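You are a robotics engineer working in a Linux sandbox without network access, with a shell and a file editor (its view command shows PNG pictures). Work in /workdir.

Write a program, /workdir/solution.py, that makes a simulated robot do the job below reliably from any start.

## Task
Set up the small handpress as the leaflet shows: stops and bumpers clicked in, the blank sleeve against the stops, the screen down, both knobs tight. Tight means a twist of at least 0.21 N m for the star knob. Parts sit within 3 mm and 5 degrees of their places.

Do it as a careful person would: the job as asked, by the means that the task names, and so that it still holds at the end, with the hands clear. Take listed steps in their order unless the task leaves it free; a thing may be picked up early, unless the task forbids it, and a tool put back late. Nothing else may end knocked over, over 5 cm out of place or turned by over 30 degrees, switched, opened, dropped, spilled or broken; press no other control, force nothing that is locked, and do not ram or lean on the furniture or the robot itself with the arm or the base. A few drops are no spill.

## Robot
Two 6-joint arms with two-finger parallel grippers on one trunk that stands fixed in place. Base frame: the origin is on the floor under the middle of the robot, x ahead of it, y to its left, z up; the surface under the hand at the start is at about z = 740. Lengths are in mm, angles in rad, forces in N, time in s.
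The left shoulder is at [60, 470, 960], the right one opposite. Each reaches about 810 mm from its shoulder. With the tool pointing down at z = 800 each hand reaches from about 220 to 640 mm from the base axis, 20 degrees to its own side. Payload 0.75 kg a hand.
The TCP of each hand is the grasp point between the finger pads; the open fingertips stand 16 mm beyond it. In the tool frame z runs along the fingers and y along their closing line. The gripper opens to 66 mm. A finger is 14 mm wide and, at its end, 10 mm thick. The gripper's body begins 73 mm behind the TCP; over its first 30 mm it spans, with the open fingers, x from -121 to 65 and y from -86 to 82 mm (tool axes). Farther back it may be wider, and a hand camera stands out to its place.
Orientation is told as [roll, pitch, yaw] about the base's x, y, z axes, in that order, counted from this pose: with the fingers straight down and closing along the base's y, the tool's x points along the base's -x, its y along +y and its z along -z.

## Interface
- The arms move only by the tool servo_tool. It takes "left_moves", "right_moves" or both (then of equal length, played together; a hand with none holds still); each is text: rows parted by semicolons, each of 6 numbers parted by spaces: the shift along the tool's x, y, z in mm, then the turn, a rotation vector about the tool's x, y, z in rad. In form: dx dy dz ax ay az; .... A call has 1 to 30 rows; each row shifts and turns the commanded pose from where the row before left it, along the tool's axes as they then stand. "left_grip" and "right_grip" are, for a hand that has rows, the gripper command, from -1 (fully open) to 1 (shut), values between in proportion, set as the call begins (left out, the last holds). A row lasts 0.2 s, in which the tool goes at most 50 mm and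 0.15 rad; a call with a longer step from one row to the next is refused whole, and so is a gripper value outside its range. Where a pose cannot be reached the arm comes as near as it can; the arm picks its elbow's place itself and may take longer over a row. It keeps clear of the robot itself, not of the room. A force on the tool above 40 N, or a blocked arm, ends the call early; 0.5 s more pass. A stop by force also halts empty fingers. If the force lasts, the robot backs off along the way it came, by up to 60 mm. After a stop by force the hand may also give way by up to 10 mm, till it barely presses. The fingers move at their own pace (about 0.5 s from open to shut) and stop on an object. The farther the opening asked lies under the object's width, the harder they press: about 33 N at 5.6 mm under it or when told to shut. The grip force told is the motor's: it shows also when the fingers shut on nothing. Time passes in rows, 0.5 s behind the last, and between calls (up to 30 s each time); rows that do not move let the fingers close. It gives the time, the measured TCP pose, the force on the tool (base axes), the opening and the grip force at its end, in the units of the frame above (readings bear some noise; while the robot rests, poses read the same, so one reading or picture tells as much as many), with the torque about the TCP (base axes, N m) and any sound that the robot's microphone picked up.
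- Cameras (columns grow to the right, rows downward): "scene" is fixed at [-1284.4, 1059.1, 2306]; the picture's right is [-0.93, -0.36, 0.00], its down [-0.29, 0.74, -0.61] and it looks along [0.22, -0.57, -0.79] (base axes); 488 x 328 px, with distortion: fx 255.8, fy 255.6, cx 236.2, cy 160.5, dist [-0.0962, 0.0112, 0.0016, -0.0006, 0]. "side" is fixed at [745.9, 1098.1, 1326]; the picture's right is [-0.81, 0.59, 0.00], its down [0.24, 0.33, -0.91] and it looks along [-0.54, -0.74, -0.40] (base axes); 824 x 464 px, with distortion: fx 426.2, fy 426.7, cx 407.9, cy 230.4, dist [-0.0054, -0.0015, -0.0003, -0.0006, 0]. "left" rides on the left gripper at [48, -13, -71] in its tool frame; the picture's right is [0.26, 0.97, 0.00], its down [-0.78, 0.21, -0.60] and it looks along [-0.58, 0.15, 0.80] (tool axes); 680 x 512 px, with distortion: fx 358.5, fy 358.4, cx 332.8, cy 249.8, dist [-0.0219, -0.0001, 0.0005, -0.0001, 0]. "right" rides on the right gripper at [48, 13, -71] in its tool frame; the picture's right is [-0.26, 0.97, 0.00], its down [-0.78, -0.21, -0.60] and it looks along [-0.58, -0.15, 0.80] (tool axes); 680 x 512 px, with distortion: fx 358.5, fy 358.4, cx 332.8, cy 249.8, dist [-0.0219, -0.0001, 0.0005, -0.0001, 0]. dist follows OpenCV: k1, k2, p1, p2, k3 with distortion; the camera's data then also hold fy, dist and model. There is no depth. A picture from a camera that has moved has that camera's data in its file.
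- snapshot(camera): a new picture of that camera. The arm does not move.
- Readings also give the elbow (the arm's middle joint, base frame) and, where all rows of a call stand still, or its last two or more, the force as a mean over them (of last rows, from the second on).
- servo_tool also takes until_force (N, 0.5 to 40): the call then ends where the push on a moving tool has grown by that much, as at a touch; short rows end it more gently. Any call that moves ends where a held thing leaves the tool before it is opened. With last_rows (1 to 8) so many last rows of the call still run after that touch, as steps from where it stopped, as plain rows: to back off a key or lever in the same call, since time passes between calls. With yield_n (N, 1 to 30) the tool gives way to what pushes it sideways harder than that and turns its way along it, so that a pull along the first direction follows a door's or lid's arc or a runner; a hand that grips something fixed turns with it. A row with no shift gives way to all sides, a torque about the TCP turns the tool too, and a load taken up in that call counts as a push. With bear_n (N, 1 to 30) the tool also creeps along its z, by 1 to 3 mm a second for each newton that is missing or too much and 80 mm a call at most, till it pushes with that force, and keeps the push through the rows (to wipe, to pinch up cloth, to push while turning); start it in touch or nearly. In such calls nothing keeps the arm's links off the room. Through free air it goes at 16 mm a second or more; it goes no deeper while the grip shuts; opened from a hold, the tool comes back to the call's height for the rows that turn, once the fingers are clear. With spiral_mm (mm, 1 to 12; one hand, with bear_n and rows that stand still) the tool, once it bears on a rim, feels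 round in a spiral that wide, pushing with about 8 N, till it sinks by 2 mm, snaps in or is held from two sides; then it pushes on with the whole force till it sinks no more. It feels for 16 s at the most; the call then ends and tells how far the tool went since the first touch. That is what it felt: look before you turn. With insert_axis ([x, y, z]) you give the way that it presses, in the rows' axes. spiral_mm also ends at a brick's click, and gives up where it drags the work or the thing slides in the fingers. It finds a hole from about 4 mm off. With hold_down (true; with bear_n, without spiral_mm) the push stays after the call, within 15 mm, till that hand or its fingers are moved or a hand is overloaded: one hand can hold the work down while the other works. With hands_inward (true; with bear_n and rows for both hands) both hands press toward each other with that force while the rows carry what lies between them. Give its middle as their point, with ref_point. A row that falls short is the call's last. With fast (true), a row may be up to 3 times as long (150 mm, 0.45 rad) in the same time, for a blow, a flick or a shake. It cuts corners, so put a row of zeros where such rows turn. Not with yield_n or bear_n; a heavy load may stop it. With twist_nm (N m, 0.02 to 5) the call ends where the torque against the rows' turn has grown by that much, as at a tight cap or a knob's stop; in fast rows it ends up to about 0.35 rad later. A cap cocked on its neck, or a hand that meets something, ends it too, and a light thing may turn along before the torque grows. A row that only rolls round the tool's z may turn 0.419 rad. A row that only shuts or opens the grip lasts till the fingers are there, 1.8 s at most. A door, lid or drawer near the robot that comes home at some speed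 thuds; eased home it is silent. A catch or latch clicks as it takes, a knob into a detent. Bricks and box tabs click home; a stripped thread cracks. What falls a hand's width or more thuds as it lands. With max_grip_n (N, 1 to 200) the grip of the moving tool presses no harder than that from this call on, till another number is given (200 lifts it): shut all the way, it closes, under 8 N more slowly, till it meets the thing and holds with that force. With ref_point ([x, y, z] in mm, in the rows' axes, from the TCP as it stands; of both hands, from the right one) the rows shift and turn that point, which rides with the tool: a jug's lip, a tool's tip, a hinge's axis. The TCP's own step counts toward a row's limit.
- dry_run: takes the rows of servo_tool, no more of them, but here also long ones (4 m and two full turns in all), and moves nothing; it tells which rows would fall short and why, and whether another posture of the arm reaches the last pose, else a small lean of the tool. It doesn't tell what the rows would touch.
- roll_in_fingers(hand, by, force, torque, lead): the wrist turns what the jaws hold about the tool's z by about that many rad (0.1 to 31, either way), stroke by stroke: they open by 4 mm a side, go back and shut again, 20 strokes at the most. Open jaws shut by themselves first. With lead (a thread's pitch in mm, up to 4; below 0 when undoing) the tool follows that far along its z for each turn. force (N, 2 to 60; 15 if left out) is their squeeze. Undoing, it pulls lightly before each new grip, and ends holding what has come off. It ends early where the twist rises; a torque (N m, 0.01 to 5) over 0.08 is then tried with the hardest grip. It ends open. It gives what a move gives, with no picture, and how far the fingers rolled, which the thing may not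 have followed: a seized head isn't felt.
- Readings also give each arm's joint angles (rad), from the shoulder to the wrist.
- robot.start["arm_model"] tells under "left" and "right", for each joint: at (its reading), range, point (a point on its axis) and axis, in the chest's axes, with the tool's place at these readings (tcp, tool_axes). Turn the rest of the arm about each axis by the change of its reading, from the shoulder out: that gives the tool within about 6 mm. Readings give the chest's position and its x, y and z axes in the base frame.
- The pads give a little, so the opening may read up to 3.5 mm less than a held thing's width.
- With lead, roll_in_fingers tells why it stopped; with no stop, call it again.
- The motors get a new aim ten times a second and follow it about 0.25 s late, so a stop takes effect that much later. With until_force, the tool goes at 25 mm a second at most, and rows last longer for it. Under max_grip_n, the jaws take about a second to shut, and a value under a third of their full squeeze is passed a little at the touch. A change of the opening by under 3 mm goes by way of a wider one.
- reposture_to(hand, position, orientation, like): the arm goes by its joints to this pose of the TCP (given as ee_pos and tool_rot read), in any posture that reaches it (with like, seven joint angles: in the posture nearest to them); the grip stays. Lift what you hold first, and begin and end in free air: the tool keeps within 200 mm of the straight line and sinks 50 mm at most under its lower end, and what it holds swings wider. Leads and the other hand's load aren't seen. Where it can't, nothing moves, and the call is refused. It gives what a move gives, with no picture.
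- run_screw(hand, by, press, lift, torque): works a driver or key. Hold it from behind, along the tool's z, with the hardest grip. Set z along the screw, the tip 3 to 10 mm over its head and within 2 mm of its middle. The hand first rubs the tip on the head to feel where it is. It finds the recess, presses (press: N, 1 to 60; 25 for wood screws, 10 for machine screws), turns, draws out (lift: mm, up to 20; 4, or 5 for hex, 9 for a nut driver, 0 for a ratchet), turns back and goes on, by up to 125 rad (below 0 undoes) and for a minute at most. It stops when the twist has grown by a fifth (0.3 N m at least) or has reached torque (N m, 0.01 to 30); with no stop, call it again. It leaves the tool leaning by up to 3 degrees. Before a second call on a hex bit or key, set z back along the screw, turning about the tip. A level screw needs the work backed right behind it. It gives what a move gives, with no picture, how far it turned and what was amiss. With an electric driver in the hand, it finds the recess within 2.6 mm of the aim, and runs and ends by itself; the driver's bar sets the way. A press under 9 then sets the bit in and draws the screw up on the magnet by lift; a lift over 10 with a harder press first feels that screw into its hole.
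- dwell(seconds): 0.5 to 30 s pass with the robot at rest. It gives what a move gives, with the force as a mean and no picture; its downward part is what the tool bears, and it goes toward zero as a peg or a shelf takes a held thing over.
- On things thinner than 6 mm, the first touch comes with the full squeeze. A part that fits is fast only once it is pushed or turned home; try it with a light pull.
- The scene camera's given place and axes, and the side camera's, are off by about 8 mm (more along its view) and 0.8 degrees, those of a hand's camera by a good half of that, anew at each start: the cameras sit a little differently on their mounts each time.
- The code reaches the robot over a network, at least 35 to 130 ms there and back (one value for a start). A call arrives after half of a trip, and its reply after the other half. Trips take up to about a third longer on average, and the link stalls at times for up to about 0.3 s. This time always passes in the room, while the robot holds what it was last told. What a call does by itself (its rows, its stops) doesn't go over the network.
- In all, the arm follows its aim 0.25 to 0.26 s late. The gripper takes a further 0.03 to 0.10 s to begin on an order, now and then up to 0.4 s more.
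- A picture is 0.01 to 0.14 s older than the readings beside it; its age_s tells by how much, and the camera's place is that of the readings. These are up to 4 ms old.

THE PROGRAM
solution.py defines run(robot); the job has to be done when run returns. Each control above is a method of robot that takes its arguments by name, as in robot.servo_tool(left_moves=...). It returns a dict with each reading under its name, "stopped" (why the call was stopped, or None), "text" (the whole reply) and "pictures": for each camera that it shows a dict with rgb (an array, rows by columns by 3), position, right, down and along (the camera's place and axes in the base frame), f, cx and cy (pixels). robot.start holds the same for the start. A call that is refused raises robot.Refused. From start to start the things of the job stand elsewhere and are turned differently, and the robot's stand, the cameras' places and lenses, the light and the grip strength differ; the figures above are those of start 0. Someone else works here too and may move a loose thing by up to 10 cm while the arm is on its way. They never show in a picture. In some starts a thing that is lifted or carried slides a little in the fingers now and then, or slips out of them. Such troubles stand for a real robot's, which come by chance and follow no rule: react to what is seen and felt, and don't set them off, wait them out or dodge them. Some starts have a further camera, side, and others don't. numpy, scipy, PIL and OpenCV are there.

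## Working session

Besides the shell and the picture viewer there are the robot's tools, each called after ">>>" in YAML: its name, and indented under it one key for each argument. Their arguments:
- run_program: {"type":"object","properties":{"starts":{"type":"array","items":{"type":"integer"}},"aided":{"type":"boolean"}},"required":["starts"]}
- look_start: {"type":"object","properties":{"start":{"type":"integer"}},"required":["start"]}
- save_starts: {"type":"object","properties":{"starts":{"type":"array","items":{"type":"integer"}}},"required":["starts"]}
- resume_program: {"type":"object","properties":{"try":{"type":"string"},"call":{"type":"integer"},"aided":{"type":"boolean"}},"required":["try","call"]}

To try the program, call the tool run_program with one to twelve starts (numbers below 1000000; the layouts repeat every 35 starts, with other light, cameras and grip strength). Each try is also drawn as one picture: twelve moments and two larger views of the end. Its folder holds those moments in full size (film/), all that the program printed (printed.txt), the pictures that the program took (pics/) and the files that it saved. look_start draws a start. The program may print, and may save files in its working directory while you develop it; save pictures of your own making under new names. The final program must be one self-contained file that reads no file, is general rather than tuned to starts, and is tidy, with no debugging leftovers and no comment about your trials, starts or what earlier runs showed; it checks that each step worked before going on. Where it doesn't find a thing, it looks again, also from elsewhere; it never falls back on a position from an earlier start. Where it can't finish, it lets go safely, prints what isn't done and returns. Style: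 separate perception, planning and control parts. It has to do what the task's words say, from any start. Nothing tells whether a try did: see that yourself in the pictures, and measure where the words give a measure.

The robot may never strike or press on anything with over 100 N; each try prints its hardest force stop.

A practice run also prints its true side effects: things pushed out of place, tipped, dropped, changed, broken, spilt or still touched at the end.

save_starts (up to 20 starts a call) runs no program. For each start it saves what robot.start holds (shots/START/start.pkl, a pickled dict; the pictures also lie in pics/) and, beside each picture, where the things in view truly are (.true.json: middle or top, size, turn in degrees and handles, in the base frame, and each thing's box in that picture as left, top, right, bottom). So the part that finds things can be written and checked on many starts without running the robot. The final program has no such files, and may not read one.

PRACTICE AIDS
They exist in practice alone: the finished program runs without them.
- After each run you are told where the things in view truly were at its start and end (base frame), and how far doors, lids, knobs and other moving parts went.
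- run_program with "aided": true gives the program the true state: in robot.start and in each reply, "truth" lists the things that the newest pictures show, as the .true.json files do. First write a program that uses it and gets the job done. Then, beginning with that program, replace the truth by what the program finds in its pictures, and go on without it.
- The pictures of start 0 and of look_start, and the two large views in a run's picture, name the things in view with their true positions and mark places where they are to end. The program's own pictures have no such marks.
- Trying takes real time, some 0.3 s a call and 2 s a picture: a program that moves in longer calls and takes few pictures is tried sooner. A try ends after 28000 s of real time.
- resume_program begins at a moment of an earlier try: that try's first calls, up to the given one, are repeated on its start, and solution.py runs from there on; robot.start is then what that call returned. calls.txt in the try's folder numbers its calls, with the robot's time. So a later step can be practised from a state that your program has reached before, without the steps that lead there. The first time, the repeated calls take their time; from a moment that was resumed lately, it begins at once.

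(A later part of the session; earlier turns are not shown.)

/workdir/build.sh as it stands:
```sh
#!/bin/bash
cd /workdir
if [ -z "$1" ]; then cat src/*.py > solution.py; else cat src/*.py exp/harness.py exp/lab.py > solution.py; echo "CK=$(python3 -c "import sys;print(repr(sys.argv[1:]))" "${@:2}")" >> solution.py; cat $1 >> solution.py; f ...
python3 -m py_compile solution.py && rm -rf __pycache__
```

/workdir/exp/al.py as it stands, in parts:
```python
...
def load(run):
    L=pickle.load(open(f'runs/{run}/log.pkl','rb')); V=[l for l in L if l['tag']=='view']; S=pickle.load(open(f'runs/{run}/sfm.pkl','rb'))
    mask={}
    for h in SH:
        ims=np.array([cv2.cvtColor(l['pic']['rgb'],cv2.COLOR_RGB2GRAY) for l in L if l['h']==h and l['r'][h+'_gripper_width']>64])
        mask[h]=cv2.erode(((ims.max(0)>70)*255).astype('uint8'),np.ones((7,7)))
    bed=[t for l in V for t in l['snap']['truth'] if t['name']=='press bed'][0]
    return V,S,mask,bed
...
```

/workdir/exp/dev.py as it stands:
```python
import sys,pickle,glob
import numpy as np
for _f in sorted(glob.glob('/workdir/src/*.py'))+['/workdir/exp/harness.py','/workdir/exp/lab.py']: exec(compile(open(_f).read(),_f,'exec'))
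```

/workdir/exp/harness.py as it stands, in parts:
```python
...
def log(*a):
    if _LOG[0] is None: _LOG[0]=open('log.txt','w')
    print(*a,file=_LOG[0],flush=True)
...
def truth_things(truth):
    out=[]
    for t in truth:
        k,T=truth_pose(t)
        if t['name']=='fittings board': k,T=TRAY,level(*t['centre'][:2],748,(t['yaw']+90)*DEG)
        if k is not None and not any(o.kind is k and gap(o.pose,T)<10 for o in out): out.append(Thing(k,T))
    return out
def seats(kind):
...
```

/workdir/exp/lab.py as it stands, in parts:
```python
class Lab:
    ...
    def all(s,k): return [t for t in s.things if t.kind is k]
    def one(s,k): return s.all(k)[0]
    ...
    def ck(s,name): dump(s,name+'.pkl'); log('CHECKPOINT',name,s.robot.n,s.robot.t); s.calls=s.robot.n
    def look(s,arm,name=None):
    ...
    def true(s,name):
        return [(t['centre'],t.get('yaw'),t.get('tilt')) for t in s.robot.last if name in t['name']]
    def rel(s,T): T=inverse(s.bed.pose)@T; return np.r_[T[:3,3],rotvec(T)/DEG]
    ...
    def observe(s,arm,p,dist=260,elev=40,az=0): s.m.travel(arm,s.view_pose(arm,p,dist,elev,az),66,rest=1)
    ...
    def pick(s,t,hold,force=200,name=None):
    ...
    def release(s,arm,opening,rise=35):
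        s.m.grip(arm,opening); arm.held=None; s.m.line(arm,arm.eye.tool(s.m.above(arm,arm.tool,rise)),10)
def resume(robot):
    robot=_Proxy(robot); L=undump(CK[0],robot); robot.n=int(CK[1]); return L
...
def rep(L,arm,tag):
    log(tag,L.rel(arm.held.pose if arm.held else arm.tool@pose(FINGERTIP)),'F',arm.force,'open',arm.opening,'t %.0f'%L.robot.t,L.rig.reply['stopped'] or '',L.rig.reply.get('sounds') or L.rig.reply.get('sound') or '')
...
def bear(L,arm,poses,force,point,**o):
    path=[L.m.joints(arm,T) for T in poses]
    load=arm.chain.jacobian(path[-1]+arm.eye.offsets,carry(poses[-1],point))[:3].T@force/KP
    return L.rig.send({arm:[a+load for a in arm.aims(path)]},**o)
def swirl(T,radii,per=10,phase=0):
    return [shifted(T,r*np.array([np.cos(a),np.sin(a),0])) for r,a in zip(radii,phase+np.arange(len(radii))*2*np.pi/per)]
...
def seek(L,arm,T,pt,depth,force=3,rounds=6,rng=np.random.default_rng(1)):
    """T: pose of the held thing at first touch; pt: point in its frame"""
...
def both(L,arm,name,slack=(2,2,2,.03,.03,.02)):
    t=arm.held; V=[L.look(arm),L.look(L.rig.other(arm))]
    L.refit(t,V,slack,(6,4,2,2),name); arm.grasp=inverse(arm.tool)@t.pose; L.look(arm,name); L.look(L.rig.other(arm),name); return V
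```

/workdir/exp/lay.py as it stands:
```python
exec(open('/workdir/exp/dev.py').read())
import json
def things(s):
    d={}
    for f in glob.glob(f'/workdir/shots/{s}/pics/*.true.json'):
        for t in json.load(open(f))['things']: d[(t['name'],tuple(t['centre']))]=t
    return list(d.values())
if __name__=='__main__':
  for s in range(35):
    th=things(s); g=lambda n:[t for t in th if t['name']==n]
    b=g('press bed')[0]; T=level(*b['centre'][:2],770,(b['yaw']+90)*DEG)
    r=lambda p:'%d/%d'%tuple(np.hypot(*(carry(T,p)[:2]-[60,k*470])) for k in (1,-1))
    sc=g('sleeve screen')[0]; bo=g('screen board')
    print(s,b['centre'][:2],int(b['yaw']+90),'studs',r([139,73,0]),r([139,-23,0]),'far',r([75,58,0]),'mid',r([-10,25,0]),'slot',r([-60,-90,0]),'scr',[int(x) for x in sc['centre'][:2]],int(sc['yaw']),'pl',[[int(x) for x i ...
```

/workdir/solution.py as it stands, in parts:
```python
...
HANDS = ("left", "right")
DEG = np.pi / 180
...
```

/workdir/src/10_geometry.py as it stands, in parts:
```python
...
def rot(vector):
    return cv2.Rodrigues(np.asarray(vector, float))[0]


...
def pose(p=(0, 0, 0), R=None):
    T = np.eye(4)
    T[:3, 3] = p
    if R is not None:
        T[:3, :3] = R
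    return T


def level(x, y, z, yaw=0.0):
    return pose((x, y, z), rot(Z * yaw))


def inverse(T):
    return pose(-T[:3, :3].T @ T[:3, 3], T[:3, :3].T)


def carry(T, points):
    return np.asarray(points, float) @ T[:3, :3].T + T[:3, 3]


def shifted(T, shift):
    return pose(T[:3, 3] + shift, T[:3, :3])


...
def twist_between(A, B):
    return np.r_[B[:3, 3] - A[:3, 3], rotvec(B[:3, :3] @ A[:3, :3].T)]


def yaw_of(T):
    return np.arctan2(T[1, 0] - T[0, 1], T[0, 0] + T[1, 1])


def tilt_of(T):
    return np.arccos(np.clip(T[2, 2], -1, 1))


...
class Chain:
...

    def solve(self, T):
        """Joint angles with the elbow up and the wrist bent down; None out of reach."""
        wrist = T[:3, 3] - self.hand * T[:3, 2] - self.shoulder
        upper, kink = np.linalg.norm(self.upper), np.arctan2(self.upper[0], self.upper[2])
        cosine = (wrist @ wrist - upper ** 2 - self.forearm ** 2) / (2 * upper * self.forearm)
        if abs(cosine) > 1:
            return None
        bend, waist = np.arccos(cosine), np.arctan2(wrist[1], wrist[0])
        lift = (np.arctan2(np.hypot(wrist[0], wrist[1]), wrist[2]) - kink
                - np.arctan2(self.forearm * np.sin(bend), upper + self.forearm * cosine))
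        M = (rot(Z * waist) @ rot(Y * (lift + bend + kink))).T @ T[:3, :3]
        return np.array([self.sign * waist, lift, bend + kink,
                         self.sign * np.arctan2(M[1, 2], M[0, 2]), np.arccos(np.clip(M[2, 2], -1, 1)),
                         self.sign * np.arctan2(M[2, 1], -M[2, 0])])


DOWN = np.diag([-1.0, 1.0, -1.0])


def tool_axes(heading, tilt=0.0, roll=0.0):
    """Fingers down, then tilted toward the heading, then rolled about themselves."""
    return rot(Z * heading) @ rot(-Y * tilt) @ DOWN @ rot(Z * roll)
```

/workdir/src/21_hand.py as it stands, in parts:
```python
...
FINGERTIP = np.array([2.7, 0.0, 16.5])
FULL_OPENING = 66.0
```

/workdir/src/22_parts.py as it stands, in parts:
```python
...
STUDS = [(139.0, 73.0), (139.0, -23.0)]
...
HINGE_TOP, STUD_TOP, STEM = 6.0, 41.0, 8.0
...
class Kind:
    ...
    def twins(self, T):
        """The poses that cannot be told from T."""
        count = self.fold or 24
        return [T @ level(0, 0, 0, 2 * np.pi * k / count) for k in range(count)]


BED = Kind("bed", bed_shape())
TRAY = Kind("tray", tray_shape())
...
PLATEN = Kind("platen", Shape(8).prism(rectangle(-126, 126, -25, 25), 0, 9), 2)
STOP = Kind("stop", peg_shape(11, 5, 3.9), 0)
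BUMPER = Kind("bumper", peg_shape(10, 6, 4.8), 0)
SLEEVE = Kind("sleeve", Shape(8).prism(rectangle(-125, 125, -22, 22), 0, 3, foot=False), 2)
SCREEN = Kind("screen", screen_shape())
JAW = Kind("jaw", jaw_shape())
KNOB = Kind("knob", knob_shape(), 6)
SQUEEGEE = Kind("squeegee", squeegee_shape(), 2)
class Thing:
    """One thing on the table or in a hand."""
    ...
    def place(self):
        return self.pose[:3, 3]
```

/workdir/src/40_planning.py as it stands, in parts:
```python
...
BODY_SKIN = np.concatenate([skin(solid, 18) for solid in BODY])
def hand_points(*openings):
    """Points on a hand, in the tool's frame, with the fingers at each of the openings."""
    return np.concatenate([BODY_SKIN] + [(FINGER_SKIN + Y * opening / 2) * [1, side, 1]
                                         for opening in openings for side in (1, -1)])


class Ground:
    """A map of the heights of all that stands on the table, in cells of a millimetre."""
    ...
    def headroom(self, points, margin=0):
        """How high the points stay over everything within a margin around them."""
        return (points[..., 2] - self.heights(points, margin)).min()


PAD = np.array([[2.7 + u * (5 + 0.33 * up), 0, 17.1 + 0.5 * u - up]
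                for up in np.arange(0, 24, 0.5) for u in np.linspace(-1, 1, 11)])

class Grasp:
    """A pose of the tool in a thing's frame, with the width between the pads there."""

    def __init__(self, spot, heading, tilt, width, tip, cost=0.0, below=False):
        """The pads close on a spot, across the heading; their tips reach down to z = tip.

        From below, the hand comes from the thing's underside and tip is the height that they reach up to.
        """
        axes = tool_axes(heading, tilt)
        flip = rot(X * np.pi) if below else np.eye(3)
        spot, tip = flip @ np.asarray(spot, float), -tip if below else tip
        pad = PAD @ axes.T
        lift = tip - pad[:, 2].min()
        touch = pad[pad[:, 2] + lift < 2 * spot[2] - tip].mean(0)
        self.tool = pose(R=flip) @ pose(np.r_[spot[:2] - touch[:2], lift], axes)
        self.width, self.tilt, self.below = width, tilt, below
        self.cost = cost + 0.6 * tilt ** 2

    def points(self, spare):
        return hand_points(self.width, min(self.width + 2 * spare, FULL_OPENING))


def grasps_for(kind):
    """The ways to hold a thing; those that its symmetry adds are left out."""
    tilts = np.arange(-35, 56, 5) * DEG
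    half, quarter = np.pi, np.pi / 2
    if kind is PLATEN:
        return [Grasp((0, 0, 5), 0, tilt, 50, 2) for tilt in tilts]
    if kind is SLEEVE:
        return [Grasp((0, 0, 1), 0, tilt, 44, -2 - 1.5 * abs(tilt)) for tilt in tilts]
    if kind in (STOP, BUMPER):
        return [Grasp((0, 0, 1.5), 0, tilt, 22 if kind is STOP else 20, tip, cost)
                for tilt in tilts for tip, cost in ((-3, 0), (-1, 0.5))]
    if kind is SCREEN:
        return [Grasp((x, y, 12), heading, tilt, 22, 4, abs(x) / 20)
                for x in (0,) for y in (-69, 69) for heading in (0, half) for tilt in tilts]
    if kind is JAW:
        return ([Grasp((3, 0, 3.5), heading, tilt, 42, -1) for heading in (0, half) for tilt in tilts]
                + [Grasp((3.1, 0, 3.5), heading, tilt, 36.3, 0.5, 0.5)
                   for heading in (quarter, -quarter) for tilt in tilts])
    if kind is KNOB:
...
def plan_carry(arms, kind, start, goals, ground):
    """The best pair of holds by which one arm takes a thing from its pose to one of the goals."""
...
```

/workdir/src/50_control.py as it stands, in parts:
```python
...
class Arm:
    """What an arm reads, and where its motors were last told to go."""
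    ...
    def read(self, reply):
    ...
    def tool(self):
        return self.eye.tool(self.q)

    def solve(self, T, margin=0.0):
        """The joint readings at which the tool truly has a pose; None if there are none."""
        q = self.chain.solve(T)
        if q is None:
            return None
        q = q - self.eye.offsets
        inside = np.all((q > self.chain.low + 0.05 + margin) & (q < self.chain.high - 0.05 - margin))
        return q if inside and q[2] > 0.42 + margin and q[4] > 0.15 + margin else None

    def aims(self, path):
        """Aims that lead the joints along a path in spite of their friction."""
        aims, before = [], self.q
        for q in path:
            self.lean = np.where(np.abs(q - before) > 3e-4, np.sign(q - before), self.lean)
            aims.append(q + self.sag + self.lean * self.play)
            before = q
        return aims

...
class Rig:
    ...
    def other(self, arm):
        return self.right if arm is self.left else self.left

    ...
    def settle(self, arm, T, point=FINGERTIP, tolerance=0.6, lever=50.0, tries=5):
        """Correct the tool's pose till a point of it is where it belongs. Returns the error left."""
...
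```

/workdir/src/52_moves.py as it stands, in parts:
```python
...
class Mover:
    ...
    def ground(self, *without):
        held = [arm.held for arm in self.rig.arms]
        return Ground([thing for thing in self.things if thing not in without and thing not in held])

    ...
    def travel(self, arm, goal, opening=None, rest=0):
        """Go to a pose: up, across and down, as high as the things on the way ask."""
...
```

View /workdir/v/a.png

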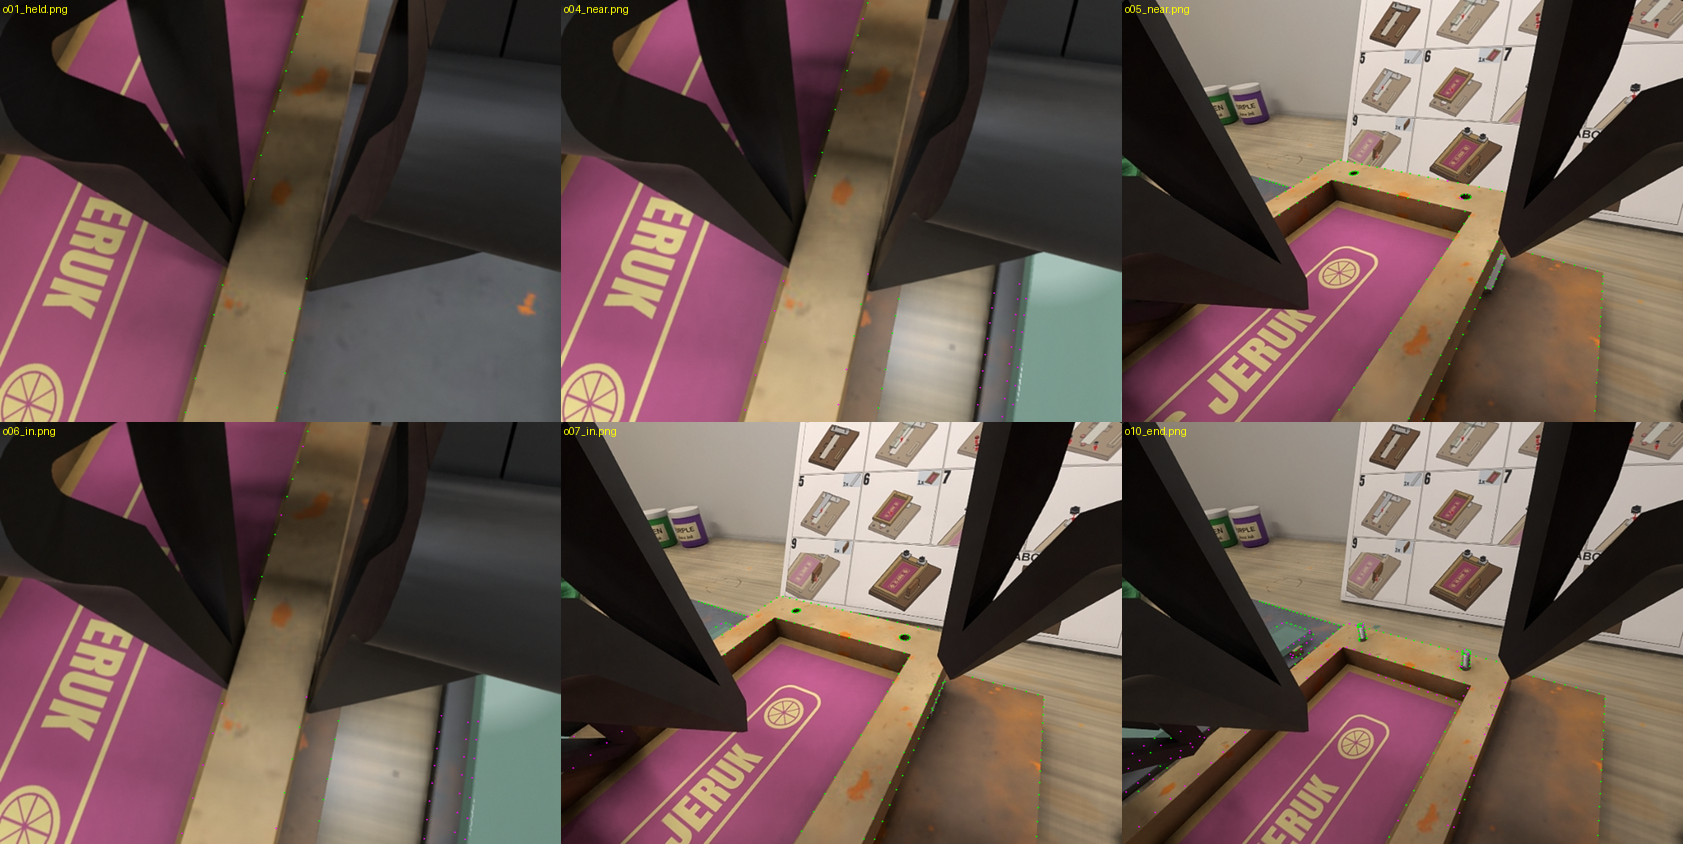

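```bash
cd /workdir; cat > exp/t10.py <<'EOF'
def run(robot):
    L=resume(robot); rig=L.rig; m=L.m
    for t,S in zip(L.all(JAW),seats(JAW)):
        _,take,leave=plan_carry(rig.arms,JAW,t.pose,[L.bed.pose@pose((0,0,2.5))@S],m.ground(t)); arm=L.arm=take.arm; o=rig.other(arm); log(take.grasp.tool[:3,3],take.grasp.tilt/DEG,take.grasp.width,tilt_of(t.pose)/DEG)
        L.pick(t,take,name='held'); G=lambda z: shifted(L.bed.pose@S,(z-26)*Z)
        m.travel(arm,G(58)@inverse(arm.grasp),rest=1); L.observe(o,carry(L.bed.pose@S,[0,0,20]),200,30); V=both(L,arm,'over',(1.5,1.5,1.5,.04,.04,.02))
        ok=seek(L,arm,G(41),[0,0,0],4,2); rep(L,arm,'seek'); both(L,arm,'in',(1.5,1.5,1.5,.04,.04,.02))
        for z in (32,27):
            bear(L,arm,swirl(G(z)@inverse(arm.grasp),[1,1,1,1,.5,0],5),-1*Z,FINGERTIP); rep(L,arm,'down%d'%z)
        L.release(arm,take.grasp.width+12); L.look(o,'end'); log(L.true('jaw')); t.pose=L.bed.pose@S
    L.ck('j'); t=L.all(KNOB)[0]; S=seats(KNOB)[1]
    _,take,leave=plan_carry(rig.arms,KNOB,t.pose,[L.bed.pose@S@level(0,0,0,a*DEG) for a in range(0,360,10)],m.ground(t)); arm=L.arm=take.arm; o=rig.other(arm); log(take.grasp.tool[:3,3],take.grasp.tilt/DEG)
    L.pick(t,take,name='held'); L.goal=leave.pose; L.hold=leave
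    m.travel(arm,shifted(L.goal,15*Z)@inverse(arm.grasp),rest=1); L.observe(o,carry(L.bed.pose@S,[0,0,5]),200,25); V=both(L,arm,'over',(1.5,1.5,1.5,.04,.04,.02)); L.ck('k')
EOF
./build.sh exp/t10.py /workdir/runs/019_start1/t.pkl 95
```

```text
(no output)
```

>>> resume_program:
  try: "019_start1"
  call: 95
  aided: true

```text
start 1: the program crashed; ended at 124 s after 0 calls; force stops 0; side effects: none; picture: runs/020_start1/film.png
truly, at the start (base frame, mm): press bed middle [472.0, -50.0, 761.0], turned -90.0 degrees; glass platen middle [461.0, 158.0, 762.0], turned -94.0 degrees; blank sleeve middle [475.0, -467.0, 759.0], turned -1.0 degrees; sleeve screen middle [468.0, 363.0, 768.0], turned 86.0 degrees; clamp jaw middle [540.0, -375.0, 752.0], turned 178.0 degrees; clamp jaw middle [506.0, -544.0, 744.0], turned -5.0 degrees; small squeegee middle [601.0, -357.0, 787.0], turned -91.0 degrees; register stop middle [360.0, -308.0, 754.0], turned -96.0 degrees; register stop middle [437.0, -306.0, 754.0], turned -152.0 degrees; register stop middle [412.0, -207.0, 746.0], turned 36.0 degrees; screen bumper middle [497.0, -265.0, 761.0], turned -91.0 degrees; screen bumper middle [520.0, -224.0, 747.0], turned 47.0 degrees; star knob middle [415.0, -339.0, 759.0], turned 147.0 degrees; star knob middle [391.0, -392.0, 759.0], turned -91.0 degrees; screen board middle [467.0, 255.0, 749.0], turned -94.0 degrees; screen hinge middle [614.0, -25.0, 775.0], turned to -0.0 degrees (shut 0.0, open 65.0)
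truly, at the end (base frame, mm): press bed middle [418.0, -44.0, 761.0], turned -91.0 degrees; glass platen middle [461.0, 158.0, 762.0], turned -94.0 degrees; blank sleeve middle [475.0, -467.0, 759.0], turned -1.0 degrees; sleeve screen middle [413.0, -19.0, 783.0], turned -91.0 degrees; clamp jaw middle [540.0, -375.0, 752.0], turned 178.0 degrees; clamp jaw middle [506.0, -544.0, 744.0], turned -5.0 degrees; small squeegee middle [601.0, -357.0, 787.0], turned -91.0 degrees; screen bumper middle [497.0, -265.0, 761.0], turned -91.0 degrees; screen bumper middle [520.0, -224.0, 747.0], turned 47.0 degrees; star knob middle [415.0, -339.0, 759.0], turned 147.0 degrees; star knob middle [391.0, -392.0, 759.0], turned -91.0 degrees; screen hinge middle [560.0, -22.0, 775.0], turned to -0.0 degrees (shut 0.0, open 65.0); screen board middle [467.0, 255.0, 749.0], turned -94.0 degrees; fittings board middle [476.0, -370.0, 754.0], turned -91.0 degrees; leaflet middle [797.0, -33.0, 873.0], turned -87.0 degrees
truly, parts that move: screen hinge turns from 0 (shut) to 65 (open) degrees: -0 at the start, -0 to -0 on the way, -0 at the end
Traceback (most recent call last):
  File "solution.py", line 1339, in run
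    _,take,leave=plan_carry(rig.arms,JAW,t.pose,[L.bed.pose@pose((0,0,2.5))@S],m.ground(t)); arm=L.arm=take.arm; o=rig.other(arm); log(take.grasp.tool[:3,3],take.grasp.tilt/DEG,take.grasp.width,tilt_of(t.pose)/DEG)
    ^^^^^^^^^^^^
TypeError: cannot unpack non-iterable NoneType object
```

```bash
cd /workdir; cat > exp/fr.py <<'EOF'
__name__='x'
exec(open('/workdir/exp/lay.py').read())
import pickle
for s in range(35):
    th=things(s); b=[t for t in th if t['name']=='press bed'][0]; T=level(*b['centre'][:2],770,(b['yaw']+90)*DEG)
    st=pickle.load(open(f'/workdir/shots/{s}/start.pkl','rb')); A=[Arm(h,st) for h in HANDS]; out=''
    for pull in (0,45,70):
        out+=' | '
        for S in STUDS:
            p=carry(T,[*S,34])-[pull,0,0]; best=(9999,)
            for a in A:
                for k in range(4):
                    d=rot(Z*k*np.pi/2)@T[:3,0]; w=p+(-d*np.sin(50*DEG)+Z*np.cos(50*DEG))*210-a.chain.shoulder; best=min(best,(int(np.linalg.norm(w)),a.name[0],k))
            out+='%d%s%d '%best
    bo=[t for t in th if t['name']=='screen board']; tr=[t for t in th if t['name']=='fittings board']
    print(s,b['centre'][:2],int(b['yaw']+90),out,'board',[(t['centre'][:2],int(t['yaw']+90)) for t in bo],'tray',[(t['centre'][:2],int(t['yaw']+90)) for t in tr])
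print(A[0].chain.shoulder, A[0].chain.low, A[0].chain.high)
EOF
python3 exp/fr.py
```

```text
0 [435.0, 9.0] 0  | 525l0 576r0  | 495l0 550r0  | 480l0 533r1  board [] tray [([462.0, -321.0], 0)]
1 [472.0, -50.0] 0  | 593l0 557r0  | 565l0 526r0  | 550l0 510r0  board [([467.0, 255.0], -4)] tray []
2 [522.0, 100.0] 0  | 531l0 590l0  | 494l0 557l0  | 474l0 540l0  board [] tray [([506.0, -221.0], -2)]
3 [472.0, -50.0] 0  | 593l0 556r0  | 565l0 526r0  | 550l0 510r0  board [([446.0, 288.0], 2)] tray [([474.0, -390.0], 0)]
4 [472.0, -100.0] 0  | 590r0 522r0  | 562r0 490r0  | 547r0 472r0  board [([457.0, 231.0], 1)] tray [([462.0, -410.0], 0)]
5 [472.0, 0.0] 0  | 557l0 593r0  | 526l0 565r0  | 510l0 550r0  board [] tray [([462.0, -310.0], 0)]
6 [472.0, 0.0] 0  | 557l0 593r0  | 526l0 565r0  | 510l0 550r0  board [] tray [([462.0, -310.0], 0)]
7 [472.0, -50.0] 0  | 593l0 557r0  | 565l0 526r0  | 550l0 510r0  board [([483.0, 264.0], -3)] tray [([475.0, -368.0], 2)]
8 [522.0, -50.0] 0  | 627l0 592r0  | 596l0 560r0  | 580l0 543r0  board [] tray [([512.0, -366.0], 1)]
9 [522.0, 0.0] 0  | 593l0 627r0  | 560l0 596r0  | 543l0 580r0  board [([493.0, 307.0], 0)] tray [([500.0, -315.0], 0)]
10 [472.0, 50.0] 0  | 522l0 590l0  | 489l0 561l0  | 472l0 546l0  board [] tray [([462.0, -260.0], 0)]
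11 [472.0, 0.0] 0  | 557l0 593r0  | 526l0 564r0  | 510l0 550r0  board [] tray [([462.0, -338.0], -7)]
12 [520.0, -28.0] 186  | 378r2 444r3  | 359r3 411r3  | 338r3 394r3  board [] tray [([532.0, -381.0], -4)]
13 [472.0, 0.0] 0  | 557l0 593r0  | 526l0 565r0  | 510l0 550r0  board [] tray [([444.0, -317.0], 0)]
14 [472.0, 0.0] 0  | 557l0 593r0  | 526l0 565r0  | 510l0 550r0  board [] tray [([462.0, -310.0], 0)]
15 [522.0, -50.0] 0  | 627l0 592r0  | 596l0 560r0  | 580l0 542r0  board [([503.0, 249.0], 3)] tray [([512.0, -360.0], 0)]
16 [472.0, 0.0] 0  | 556l0 593r0  | 526l0 565r0  | 510l0 550r0  board [([457.0, 299.0], -8)] tray [([462.0, -310.0], 0)]
17 [472.0, -100.0] 0  | 590r0 522r0  | 561r0 489r0  | 546r0 472r0  board [([462.0, 231.0], 11)] tray [([462.0, -410.0], 0)]
18 [545.0, 3.0] 180  | 421r3 447l1  | 385r3 413l1  | 365r3 395l1  board [] tray [([562.0, -310.0], 0)]
19 [472.0, 50.0] 0  | 522l0 590l0  | 489l0 562l0  | 472l0 547l0  board [([470.0, 375.0], 3)] tray [([462.0, -260.0], 0)]
20 [472.0, 0.0] 0  | 556l0 593r0  | 526l0 564r0  | 510l0 550r0  board [] tray [([462.0, -310.0], 0)]
21 [522.0, 0.0] 0  | 593l0 627r0  | 560l0 596r0  | 543l0 580r0  board [([535.0, 310.0], -5)] tray [([512.0, -310.0], 0)]
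22 [472.0, -50.0] 0  | 593l0 557r0  | 564l0 526r0  | 549l0 510r0  board [([481.0, 269.0], -2)] tray []
23 [472.0, 100.0] 0  | 490l0 554l0  | 456l0 523l0  | 437l0 507l0  board [([446.0, 427.0], -4)] tray []
24 [522.0, -50.0] 0  | 627l0 592r0  | 596l0 560r0  | 580l0 542r0  board [([509.0, 247.0], -1)] tray [([515.0, -363.0], 1)]
25 [472.0, 0.0] 0  | 557l0 593r0  | 526l0 565r0  | 510l0 550r0  board [] tray [([462.0, -310.0], 0)]
26 [472.0, 0.0] 0  | 557l0 593r0  | 526l0 565r0  | 510l0 550r0  board [([481.0, 339.0], 4)] tray [([448.0, -334.0], -4)]
27 [472.0, 0.0] 0  | 556l0 593r0  | 526l0 564r0  | 510l0 550r0  board [([449.0, 321.0], -4)] tray [([450.0, -320.0], 2)]
28 [472.0, 0.0] 0  | 557l0 593r0  | 526l0 565r0  | 510l0 550r0  board [] tray [([462.0, -310.0], 0)]
29 [472.0, 50.0] 0  | 522l0 590l0  | 489l0 561l0  | 472l0 546l0  board [] tray [([465.0, -295.0], 2)]
30 [472.0, 50.0] 0  | 522l0 590l0  | 489l0 561l0  | 472l0 546l0  board [] tray [([482.0, -259.0], 0)]
31 [472.0, 50.0] 0  | 522l0 590l0  | 489l0 561l0  | 472l0 546l0  board [([462.0, 360.0], 0)] tray [([474.0, -277.0], -3)]
32 [472.0, -100.0] 0  | 590r0 522r0  | 562r0 489r0  | 547r0 472r0  board [([462.0, 227.0], 7)] tray [([462.0, -410.0], 0)]
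33 [472.0, -50.0] 0  | 593l0 556r0  | 565l0 526r0  | 550l0 510r0  board [([484.0, 253.0], -3)] tray [([466.0, -364.0], 1)]
34 [472.0, 0.0] 0  | 556l0 593r0  | 526l0 565r0  | 510l0 550r0  board [([488.0, 311.0], -3)] tray [([462.0, -310.0], 0)]
[ 60.  470.  959.9] [-3.05 -1.82  0.03 -3.05 -1.83 -3.05] [3.05 1.22 3.11 3.05 2.2  3.05]
```

```bash
cd /workdir
python3 - <<'EOF'
p='/workdir/src/10_geometry.py'; s=open(p).read()
a=s.index('    def solve(self, T):'); b=s.index('DOWN = ')
s=s[:a]+'''    def solve(self, T):
        """Joint angles with the elbow up and the wrist bent down, for one pose or many; NaN out of reach."""
        x, y, z = np.moveaxis(T[..., :3, 3] - self.hand * T[..., :3, 2] - self.shoulder, -1, 0)
        upper, kink = np.linalg.norm(self.upper), np.arctan2(self.upper[0], self.upper[2])
        cosine = (x * x + y * y + z * z - upper ** 2 - self.forearm ** 2) / (2 * upper * self.forearm)
        bend, waist = np.arccos(np.where(np.abs(cosine) <= 1, cosine, np.nan)), np.arctan2(y, x)
        lift = (np.arctan2(np.hypot(x, y), z) - kink
                - np.arctan2(self.forearm * np.sin(bend), upper + self.forearm * cosine))
        side = np.stack([-np.sin(waist), np.cos(waist), 0 * waist], -1)
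        slope = (lift + bend + kink)[..., None]
        along = np.cross(side, Z) * np.sin(slope) + Z * np.cos(slope)
        M = np.stack([np.cross(side, along), side, along], -2) @ T[..., :3, :3]
        return np.stack([self.sign * waist, lift, bend + kink, self.sign * np.arctan2(M[..., 1, 2], M[..., 0, 2]),
                         np.arccos(np.clip(M[..., 2, 2], -1, 1)),
                         self.sign * np.arctan2(M[..., 2, 1], -M[..., 2, 0])], -1)


'''+s[b:]
open(p,'w').write(s)
p='/workdir/src/50_control.py'; s=open(p).read()
a=s.index('    def solve(self, T, margin'); b=s.index('    def aims(')
s=s[:a]+'''    def reach(self, T, margin=0.0):
        """The joint readings at which the tool truly has a pose, and whether they are allowed."""
        q = self.chain.solve(T) - self.eye.offsets
        low = np.maximum(self.chain.low + 0.05, [-4, -4, 0.42, -4, 0.15, -4]) + margin
        return q, np.all((q > low) & (q < self.chain.high - 0.05 - margin), -1)

    def solve(self, T, margin=0.0):
        q, allowed = self.reach(T, margin)
        return q if allowed else None

'''+s[b:]
open(p,'w').write(s)

p='/workdir/src/40_planning.py'; s=open(p).read()
a=s.index('class Grasp:')
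s=s[:a]+'''class Grasp:
    """A pose of the tool in a thing's frame, with the width between the pads there."""

    def __init__(self, spot, heading, tilt, width, tip, cost=0.0, below=False):
        """The pads close on a spot, across the heading; their tips reach down to z = tip.

        From below, the hand comes from the thing's underside and tip is the height that they reach up to.
        """
        axes = tool_axes(heading, tilt)
        flip = rot(X * np.pi) if below else np.eye(3)
        spot, tip = flip @ np.asarray(spot, float), -tip if below else tip
        pad = PAD @ axes.T
        lift = tip - pad[:, 2].min()
        touch = pad[pad[:, 2] + lift < max(2 * spot[2] - tip, tip + 3)].mean(0)
        self.tool = pose(R=flip) @ pose(np.r_[spot[:2] - touch[:2], lift], axes)
        self.width, self.tilt = width, tilt
        self.cost = cost + 0.6 * tilt ** 2

    def points(self, spare):
        return hand_points(self.width, min(self.width + 2 * spare, FULL_OPENING))


def grasps_for(kind):
    """The ways to hold a thing; those that its symmetry adds are left out."""
    tilts = np.arange(-35, 56, 5) * DEG
    half, quarter = np.pi, np.pi / 2
    if kind is PLATEN:
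        return [Grasp((0, 0, 5), 0, tilt, 50, 2) for tilt in tilts]
    if kind is SLEEVE:
        return [Grasp((0, 0, 1), 0, tilt, 44, -2.5 - abs(tilt)) for tilt in tilts]
    if kind in (STOP, BUMPER):
        return [Grasp((0, 0, 1.5), 0, tilt, 22 if kind is STOP else 20, tip, cost)
                for tilt in tilts for tip, cost in ((-2, 0), (0, 0.7))]
    if kind is SCREEN:
        return [Grasp((0, y, 12), heading, tilt, 22, 4) for y in (-69, 69) for heading in (0, half) for tilt in tilts]
    if kind is JAW:
        return ([Grasp((x, 0, 4.5), heading, tilt, 42, 1.2, abs(x - 3) / 15)
                 for x in (-5, 3, 11) for heading in (0, half) for tilt in tilts]
                + [Grasp((3.1, 0, 4.5), heading, tilt, 36.3, 1.5, 0.3)
                   for heading in (quarter, -quarter) for tilt in tilts])
    if kind is KNOB:
        return [Grasp((0, 0, 17), 0, tilt, 29.5, 10) for tilt in tilts]
    return [Grasp((x, 0, 62), 0, tilt, 18, 52, abs(x) / 40) for x in (-25, 0, 25) for tilt in tilts]


def strain(arm, tools):
    """How awkward poses are for an arm; infinite where it cannot reach them or rise from them."""
    q, allowed = arm.reach(tools)
    allowed = allowed & arm.reach(pose(20 * Z) @ tools)[1]
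    q = np.moveaxis(q, -1, 0)
    cost = (0.2 / (q[2] - 0.33)) ** 2 + (0.25 / q[4]) ** 2 + (q[3] / 1.8) ** 4 + (q[5] / 2.8) ** 4
    return np.where(allowed, cost, np.inf)


def crowding(ground, T, points, drop=0.0):
    """How tight a pose is for a hand, raised by up to drop to clear the ground. Returns the cost and the rise."""
    points = carry(T, points)
    rise = max(0.7 - ground.headroom(points), 0.0)
    if rise > drop:
        return np.inf, 0.0
    points = points + rise * Z
    room = ground.headroom(points[:len(BODY_SKIN)], 6)
    if room < 3:
        return np.inf, 0.0
    near = sum(price for margin, price in ((1, 2.0), (3, 0.7), (6, 0.2)) if ground.headroom(points, margin) < 0)
    return near + 4 / room + 0.1 * rise, rise


class Hold:
    """An arm at a thing in a given pose: the grasp, the room around the pads, and the cost."""

    def __init__(self, arm, grasp, T, spare, rise, cost):
        self.arm, self.grasp, self.pose, self.spare, self.rise, self.cost = arm, grasp, T, spare, rise, cost

    @property
    def tool(self):
        return self.pose @ self.grasp.tool

    @property
    def opening(self):
        return min(self.grasp.width + 2 * self.spare, FULL_OPENING)


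def best_hold(arm, grasp, poses, ground, drop=0.0):
    """The easiest of the poses at which an arm can take or leave a thing with a grasp; None if there is none."""
    costs, best = strain(arm, np.array(poses) @ grasp.tool), None
    for k in np.argsort(costs):
        for spare, price in ((7, 0), (4, 0.5), (2.5, 1.5)):
            if costs[k] + price >= (best.cost if best else np.inf):
                break
            tight, rise = crowding(ground, poses[k] @ grasp.tool, grasp.points(spare), drop)
            if costs[k] + price + tight < (best.cost if best else np.inf):
                best = Hold(arm, grasp, poses[k], spare, rise, costs[k] + price + tight)
    return best


def holds_at(choices, poses, ground, drop=0.0):
    """The best hold at one of the poses, for each pair of an arm and a grasp that has one."""
    holds = {(arm, grasp): best_hold(arm, grasp, poses, ground, drop) for arm, grasp in choices}
    return {choice: hold for choice, hold in holds.items() if hold}


def cheapest_leg(takes, leaves, weight=1.0):
    """The cost and the two holds of the best way to take and leave a thing with one grasp."""
    legs = [(take.cost + weight * leaves[choice].cost + take.grasp.cost, take, leaves[choice])
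            for choice, take in takes.items() if choice in leaves]
    return min(legs, key=lambda leg: leg[0], default=(np.inf, None, None))


def plan_route(takes, leaves, stages, ground, detour):
    """The first leg of the best way from the takes to the leaves, straight or by way of a stage.

    Each stage is a list of poses that look alike. Returns the leg's two holds and whether it ends at a stage.
    """
    best = (*cheapest_leg(takes, leaves, 1.5), False)
    least = min((hold.cost for hold in takes.values()), default=np.inf) + 1.5 * min(
        (hold.cost for hold in leaves.values()), default=np.inf)
    for stage in stages:
        if least + detour >= best[0]:
            break
        onward = cheapest_leg(holds_at(leaves, stage, ground), leaves, 1.5)[0]
        if onward + detour < best[0]:
            cost, take, leave = cheapest_leg(takes, holds_at(takes, stage, ground, 1.0))
            if cost + onward + detour < best[0]:
                best = (cost + onward + detour, take, leave, True)
    return best
'''
open(p,'w').write(s)
EOF
cat >> exp/lab.py <<'EOF'
def stage_poses(kind):
    q=np.pi/2
    if kind in (PLATEN,SLEEVE): return [level(-60,-90,12)]
    if kind in (STOP,BUMPER): return [level(x,y,STEM) for x,y in ((-100,-35),(-55,-35),(40,-40),(-150,-80),(-120,95),(60,-90))]
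    scr=seats(SCREEN)[0]
    if kind is KNOB: return [scr@level(x,y,20,a) for x,y in ((-149,0),(-149,-60),(-149,60),(144,0)) for a in (0,q/3)]+[level(x,-88,0,a) for x in (-150,50) for a in (0,q/3)]
    if kind is JAW: return [scr@level(x,y,20,a)@pose((-14,0,0)) for x,y,a in ((-138,0,0),(-160,0,2*q),(-100,58,-q),(-100,80,q),(-100,-58,q),(-100,-80,-q),(60,58,-q),(60,-58,q))]
    return []
DROP={'stop':4,'bumper':4,'jaw':2,'knob':0,'platen':0,'sleeve':0,'screen':0,'squeegee':0}
def route(arms,bed,t,goals,ground,detour=2.0):
    ch=list(itertools.product(arms,grasps_for(t.kind)))
    return plan_route(holds_at(ch,t.kind.twins(t.pose),ground),holds_at(ch,goals,ground,DROP[t.kind.name]),[t.kind.twins(bed@S) for S in stage_poses(t.kind)],ground,detour)
def set_down(L,hold):
    arm=hold.arm; t=arm.held; G=lambda z: shifted(hold.pose,z*Z)@inverse(arm.grasp); tip=arm.grasp[:3,3]
    L.m.travel(arm,G(14)); e=L.rig.settle(arm,G(6),tip,tolerance=1,tries=3); bear(L,arm,[G(3),G(0),G(-2)],-1.5*Z,tip); log('  set',twist_between(hold.pose,t.pose)*[1,1,1,57,57,57],arm.force)
    L.release(arm,hold.opening); t.pose=level(*t.place[:2],hold.pose[2,3],yaw_of(t.pose))
def fetch(L,t,goals):
    for n in range(3):
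        c,take,leave,staged=route(L.rig.arms,L.bed.pose,t,goals,L.m.ground(t),2+4*n); log('route',t.kind.name,'%.1f'%c,take.arm.name,staged,'tilt',take.grasp.tilt/DEG,take.grasp.width,L.rel(leave.pose))
        L.pick(t,take,name='held')
        if not staged: return leave
        set_down(L,leave)
EOF
cat > exp/pl1.py <<'EOF'
__name__='x'
exec(open('/workdir/exp/lay.py').read())
for s in map(int,sys.argv[1:]):
    th=truth_things(things(s)); st=pickle.load(open(f'/workdir/shots/{s}/start.pkl','rb')); A=[Arm(h,st) for h in HANDS]; t0=time.time()
    bed=[t for t in th if t.kind is BED][0]; bed.pose=shifted(bed.pose,[-46 if bed.place[0]>450 else 0,0,0]); out='%d %s:'%(s,bed.place[:2])
    if not [t for t in th if t.kind is TRAY]: th.append(Thing(TRAY,[t for t in th if t.kind is SLEEVE][0].pose@pose((0,98,-10))))
    for kind in (PLATEN,STOP,BUMPER,SLEEVE,SCREEN,JAW,KNOB,SQUEEGEE):
        out+=' '+kind.name[:3]
        for t,S in zip([t for t in th if t.kind is kind],seats(kind)):
            if kind in(STOP,BUMPER) and tilt_of(t.pose)>2: out+=' flip'
            else:
                c,take,leave,staged=route(A,bed.pose,t,kind.twins(bed.pose@S) if kind is not KNOB else STOP.twins(bed.pose@S),Ground([o for o in th if o is not t]))
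                out+=' %s%s%d/%.0f'%(take.arm.name[0],'S' if staged else '',round(take.grasp.tilt/DEG),c) if take else ' NONE'
            t.pose=bed.pose@S
    print(out,'%.0fs'%(time.time()-t0),flush=True)
EOF
(python3 exp/pl1.py $(seq 0 2 34) > v/p0.txt &  python3 exp/pl1.py $(seq 1 2 34) > v/p1.txt; wait); cat v/p0.txt v/p1.txt | sort -n
```

```text
0 [435.   9.]: pla l5/0 sto r35/2 NONE r0/1 bum r15/1 r10/1 sle NONE scr l-5/0 jaw rS-10/3 rS-15/5 kno rS-5/3 r35/2 squ r0/0 21s
1 [426. -50.]: pla l15/1 sto flip flip r-5/1 bum r0/1 r-5/1 sle NONE scr l-20/1 jaw NONE r25/1 kno r40/2 r20/1 squ r-5/0 12s
2 [476. 100.]: pla l0/0 sto l10/1 l20/1 r25/1 bum r40/2 r30/2 sle NONE scr l-5/0 jaw rS15/4 NONE kno rS0/3 rS0/3 squ r30/1 18s
3 [426. -50.]: pla l15/1 sto r-30/2 flip bum r0/1 r0/1 sle NONE scr l0/0 jaw rS35/5 NONE kno r40/2 r20/1 squ r-5/0 12s
4 [ 426. -100.]: pla NONE sto r15/1 r-5/1 bum r55/3 r-10/1 sle NONE scr l-20/1 jaw r35/2 rS-10/4 kno r30/1 r15/1 squ r-5/0 15s
5 [426.   0.]: pla l5/0 sto l30/1 r10/1 r10/1 bum r10/1 r-5/1 sle NONE scr l0/0 jaw rS5/3 rS-10/4 kno rS-15/3 r30/1 squ r0/0 21s
6 [426.   0.]: pla l5/0 sto l30/2 r10/1 bum r10/1 r5/1 sle NONE scr l-5/0 jaw rS0/3 rS-5/4 kno r50/2 r30/1 squ r0/0 17s
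7 [426. -50.]: pla l15/1 sto r25/2 r0/1 bum r0/1 r5/1 sle NONE scr l0/0 jaw NONE r-25/2 kno r40/2 r20/1 squ r-5/0 13s
8 [476. -50.]: pla l25/1 sto r30/2 r5/1 bum r15/2 r45/3 sle NONE scr l10/1 jaw NONE r35/3 kno r50/3 r30/1 squ r-15/1 13s
9 [476.   0.]: pla l15/1 sto r40/3 r15/1 r5/1 bum r15/1 r5/1 sle NONE scr l-15/1 jaw NONE NONE kno rS-5/3 r40/2 squ r10/1 20s
10 [426.  50.]: pla l0/0 sto flip r20/1 r10/1 bum r20/1 r15/1 sle NONE scr l-20/1 jaw rS5/3 rS10/4 kno rS-5/3 r40/2 squ r5/0 19s
11 [426.   0.]: pla l5/0 sto r30/2 r10/1 r0/1 bum r10/1 sle NONE scr l-5/0 jaw rS-35/4 rS20/6 kno r50/3 r30/1 squ r0/0 17s
12 [474. -28.]: pla NONE sto r-5/1 r20/1 r40/2 bum r30/2 rS10/5 sle NONE scr l15/1 jaw NONE NONE kno r-5/0 r0/0 squ NONE 14s
13 [426.   0.]: pla l5/0 sto r30/2 r10/1 flip bum r10/1 r10/1 sle NONE scr l-5/0 jaw rS40/4 r35/3 kno r50/3 r30/1 squ r0/0 16s
14 [426.   0.]: pla l5/0 sto l30/1 r10/1 r10/1 bum r10/1 r-5/1 sle NONE scr l-5/0 jaw rS5/3 rS-10/4 kno r50/2 r30/1 squ r0/0 20s
15 [476. -50.]: pla l30/1 sto r35/2 r10/1 r10/1 bum NONE NONE sle NONE scr l10/1 jaw NONE NONE kno r50/2 r30/1 squ r10/1 15s
16 [426.   0.]: pla l5/0 sto r45/2 r10/1 r0/1 bum r10/1 r10/1 sle NONE scr l-20/1 jaw rS-15/3 NONE kno r50/3 r30/1 squ r0/0 18s
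17 [ 426. -100.]: pla NONE sto r15/1 r-5/1 r-10/1 bum r-5/1 r-5/1 sle NONE scr l10/1 jaw rS-10/4 NONE kno r30/1 r15/1 squ r-5/0 18s
18 [499.   3.]: pla l40/2 sto r0/1 flip r50/4 bum r35/2 rS35/8 sle NONE scr l-10/2 jaw r10/1 r5/1 kno r-5/0 r5/0 squ NONE 11s
19 [426.  50.]: pla l0/0 sto l25/1 r20/1 bum r20/2 r10/1 sle NONE scr l-5/0 jaw rS-25/4 rS10/5 kno rS0/3 r40/2 squ r5/0 17s
20 [426.   0.]: pla l5/1 sto r35/2 r10/1 r0/1 bum r10/1 r5/2 sle NONE scr l-15/1 jaw NONE rS-15/4 kno r50/2 r30/1 squ r0/0 17s
21 [476.   0.]: pla l15/1 sto NONE r15/1 flip bum r15/1 r15/1 sle NONE scr l-20/1 jaw rS0/4 NONE kno rS-5/3 r40/2 squ r20/1 16s
22 [426. -50.]: pla l15/1 sto r20/2 r0/1 r0/1 bum r5/1 NONE sle NONE scr l0/0 jaw rS-5/4 NONE kno r40/2 r20/1 squ r-5/0 16s
23 [426. 100.]: pla l-5/0 sto NONE l10/1 NONE bum r35/2 r25/1 sle NONE scr l-5/0 jaw rS10/3 NONE kno rS0/3 r50/3 squ r20/1 21s
24 [476. -50.]: pla l30/1 sto r30/2 r10/1 bum r40/2 sle NONE scr l10/1 jaw NONE r35/2 kno r50/2 r30/1 squ r-15/1 10s
25 [426.   0.]: pla l5/0 sto r30/2 r10/1 r0/1 bum r10/1 flip sle NONE scr l-5/0 jaw NONE r45/2 kno r50/2 r30/1 squ r0/0 14s
26 [426.   0.]: pla l5/0 sto l35/2 r10/1 r0/1 bum r10/1 NONE sle NONE scr l-5/0 jaw rS0/3 rS5/5 kno r50/3 r30/1 squ r0/0 20s
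27 [426.   0.]: pla l5/1 sto r30/2 flip bum r10/1 sle NONE scr l-5/0 jaw NONE rS-25/5 kno r50/3 r30/1 squ r0/0 10s
28 [426.   0.]: pla l5/0 sto r40/2 r10/1 r0/1 bum r10/1 flip sle NONE scr l-5/0 jaw rS10/3 r40/2 kno rS-5/3 r30/1 squ r0/0 16s
29 [426.  50.]: pla l0/0 sto l20/1 r20/2 r10/1 bum r20/2 r15/1 sle NONE scr l-5/0 jaw rS-30/4 NONE kno rS0/3 r40/2 squ r0/0 18s
30 [426.  50.]: pla l0/0 sto l25/1 flip r10/1 bum r20/1 r10/1 sle NONE scr l-5/0 jaw rS0/3 rS25/4 kno rS0/3 r40/2 squ r15/1 17s
31 [426.  50.]: pla l0/0 sto l20/1 flip r10/1 bum rS10/4 sle NONE scr l-5/0 jaw rS-25/4 NONE kno rS0/3 r40/2 squ r5/0 18s
32 [ 426. -100.]: pla NONE sto r35/2 r-5/1 r-30/2 bum r-5/1 r-5/1 sle NONE scr l10/1 jaw rS-10/4 NONE kno r30/1 r15/1 squ r-5/0 17s
33 [426. -50.]: pla l15/1 sto r20/2 r0/1 r-5/1 bum r45/2 NONE sle NONE scr l-15/1 jaw rS30/5 rS-25/3 kno r40/2 r20/1 squ r-5/0 17s
34 [426.   0.]: pla l5/0 sto r30/2 r10/1 bum r10/1 r5/1 sle NONE scr l0/0 jaw NONE NONE kno r50/3 r30/1 squ r0/0 14s
```

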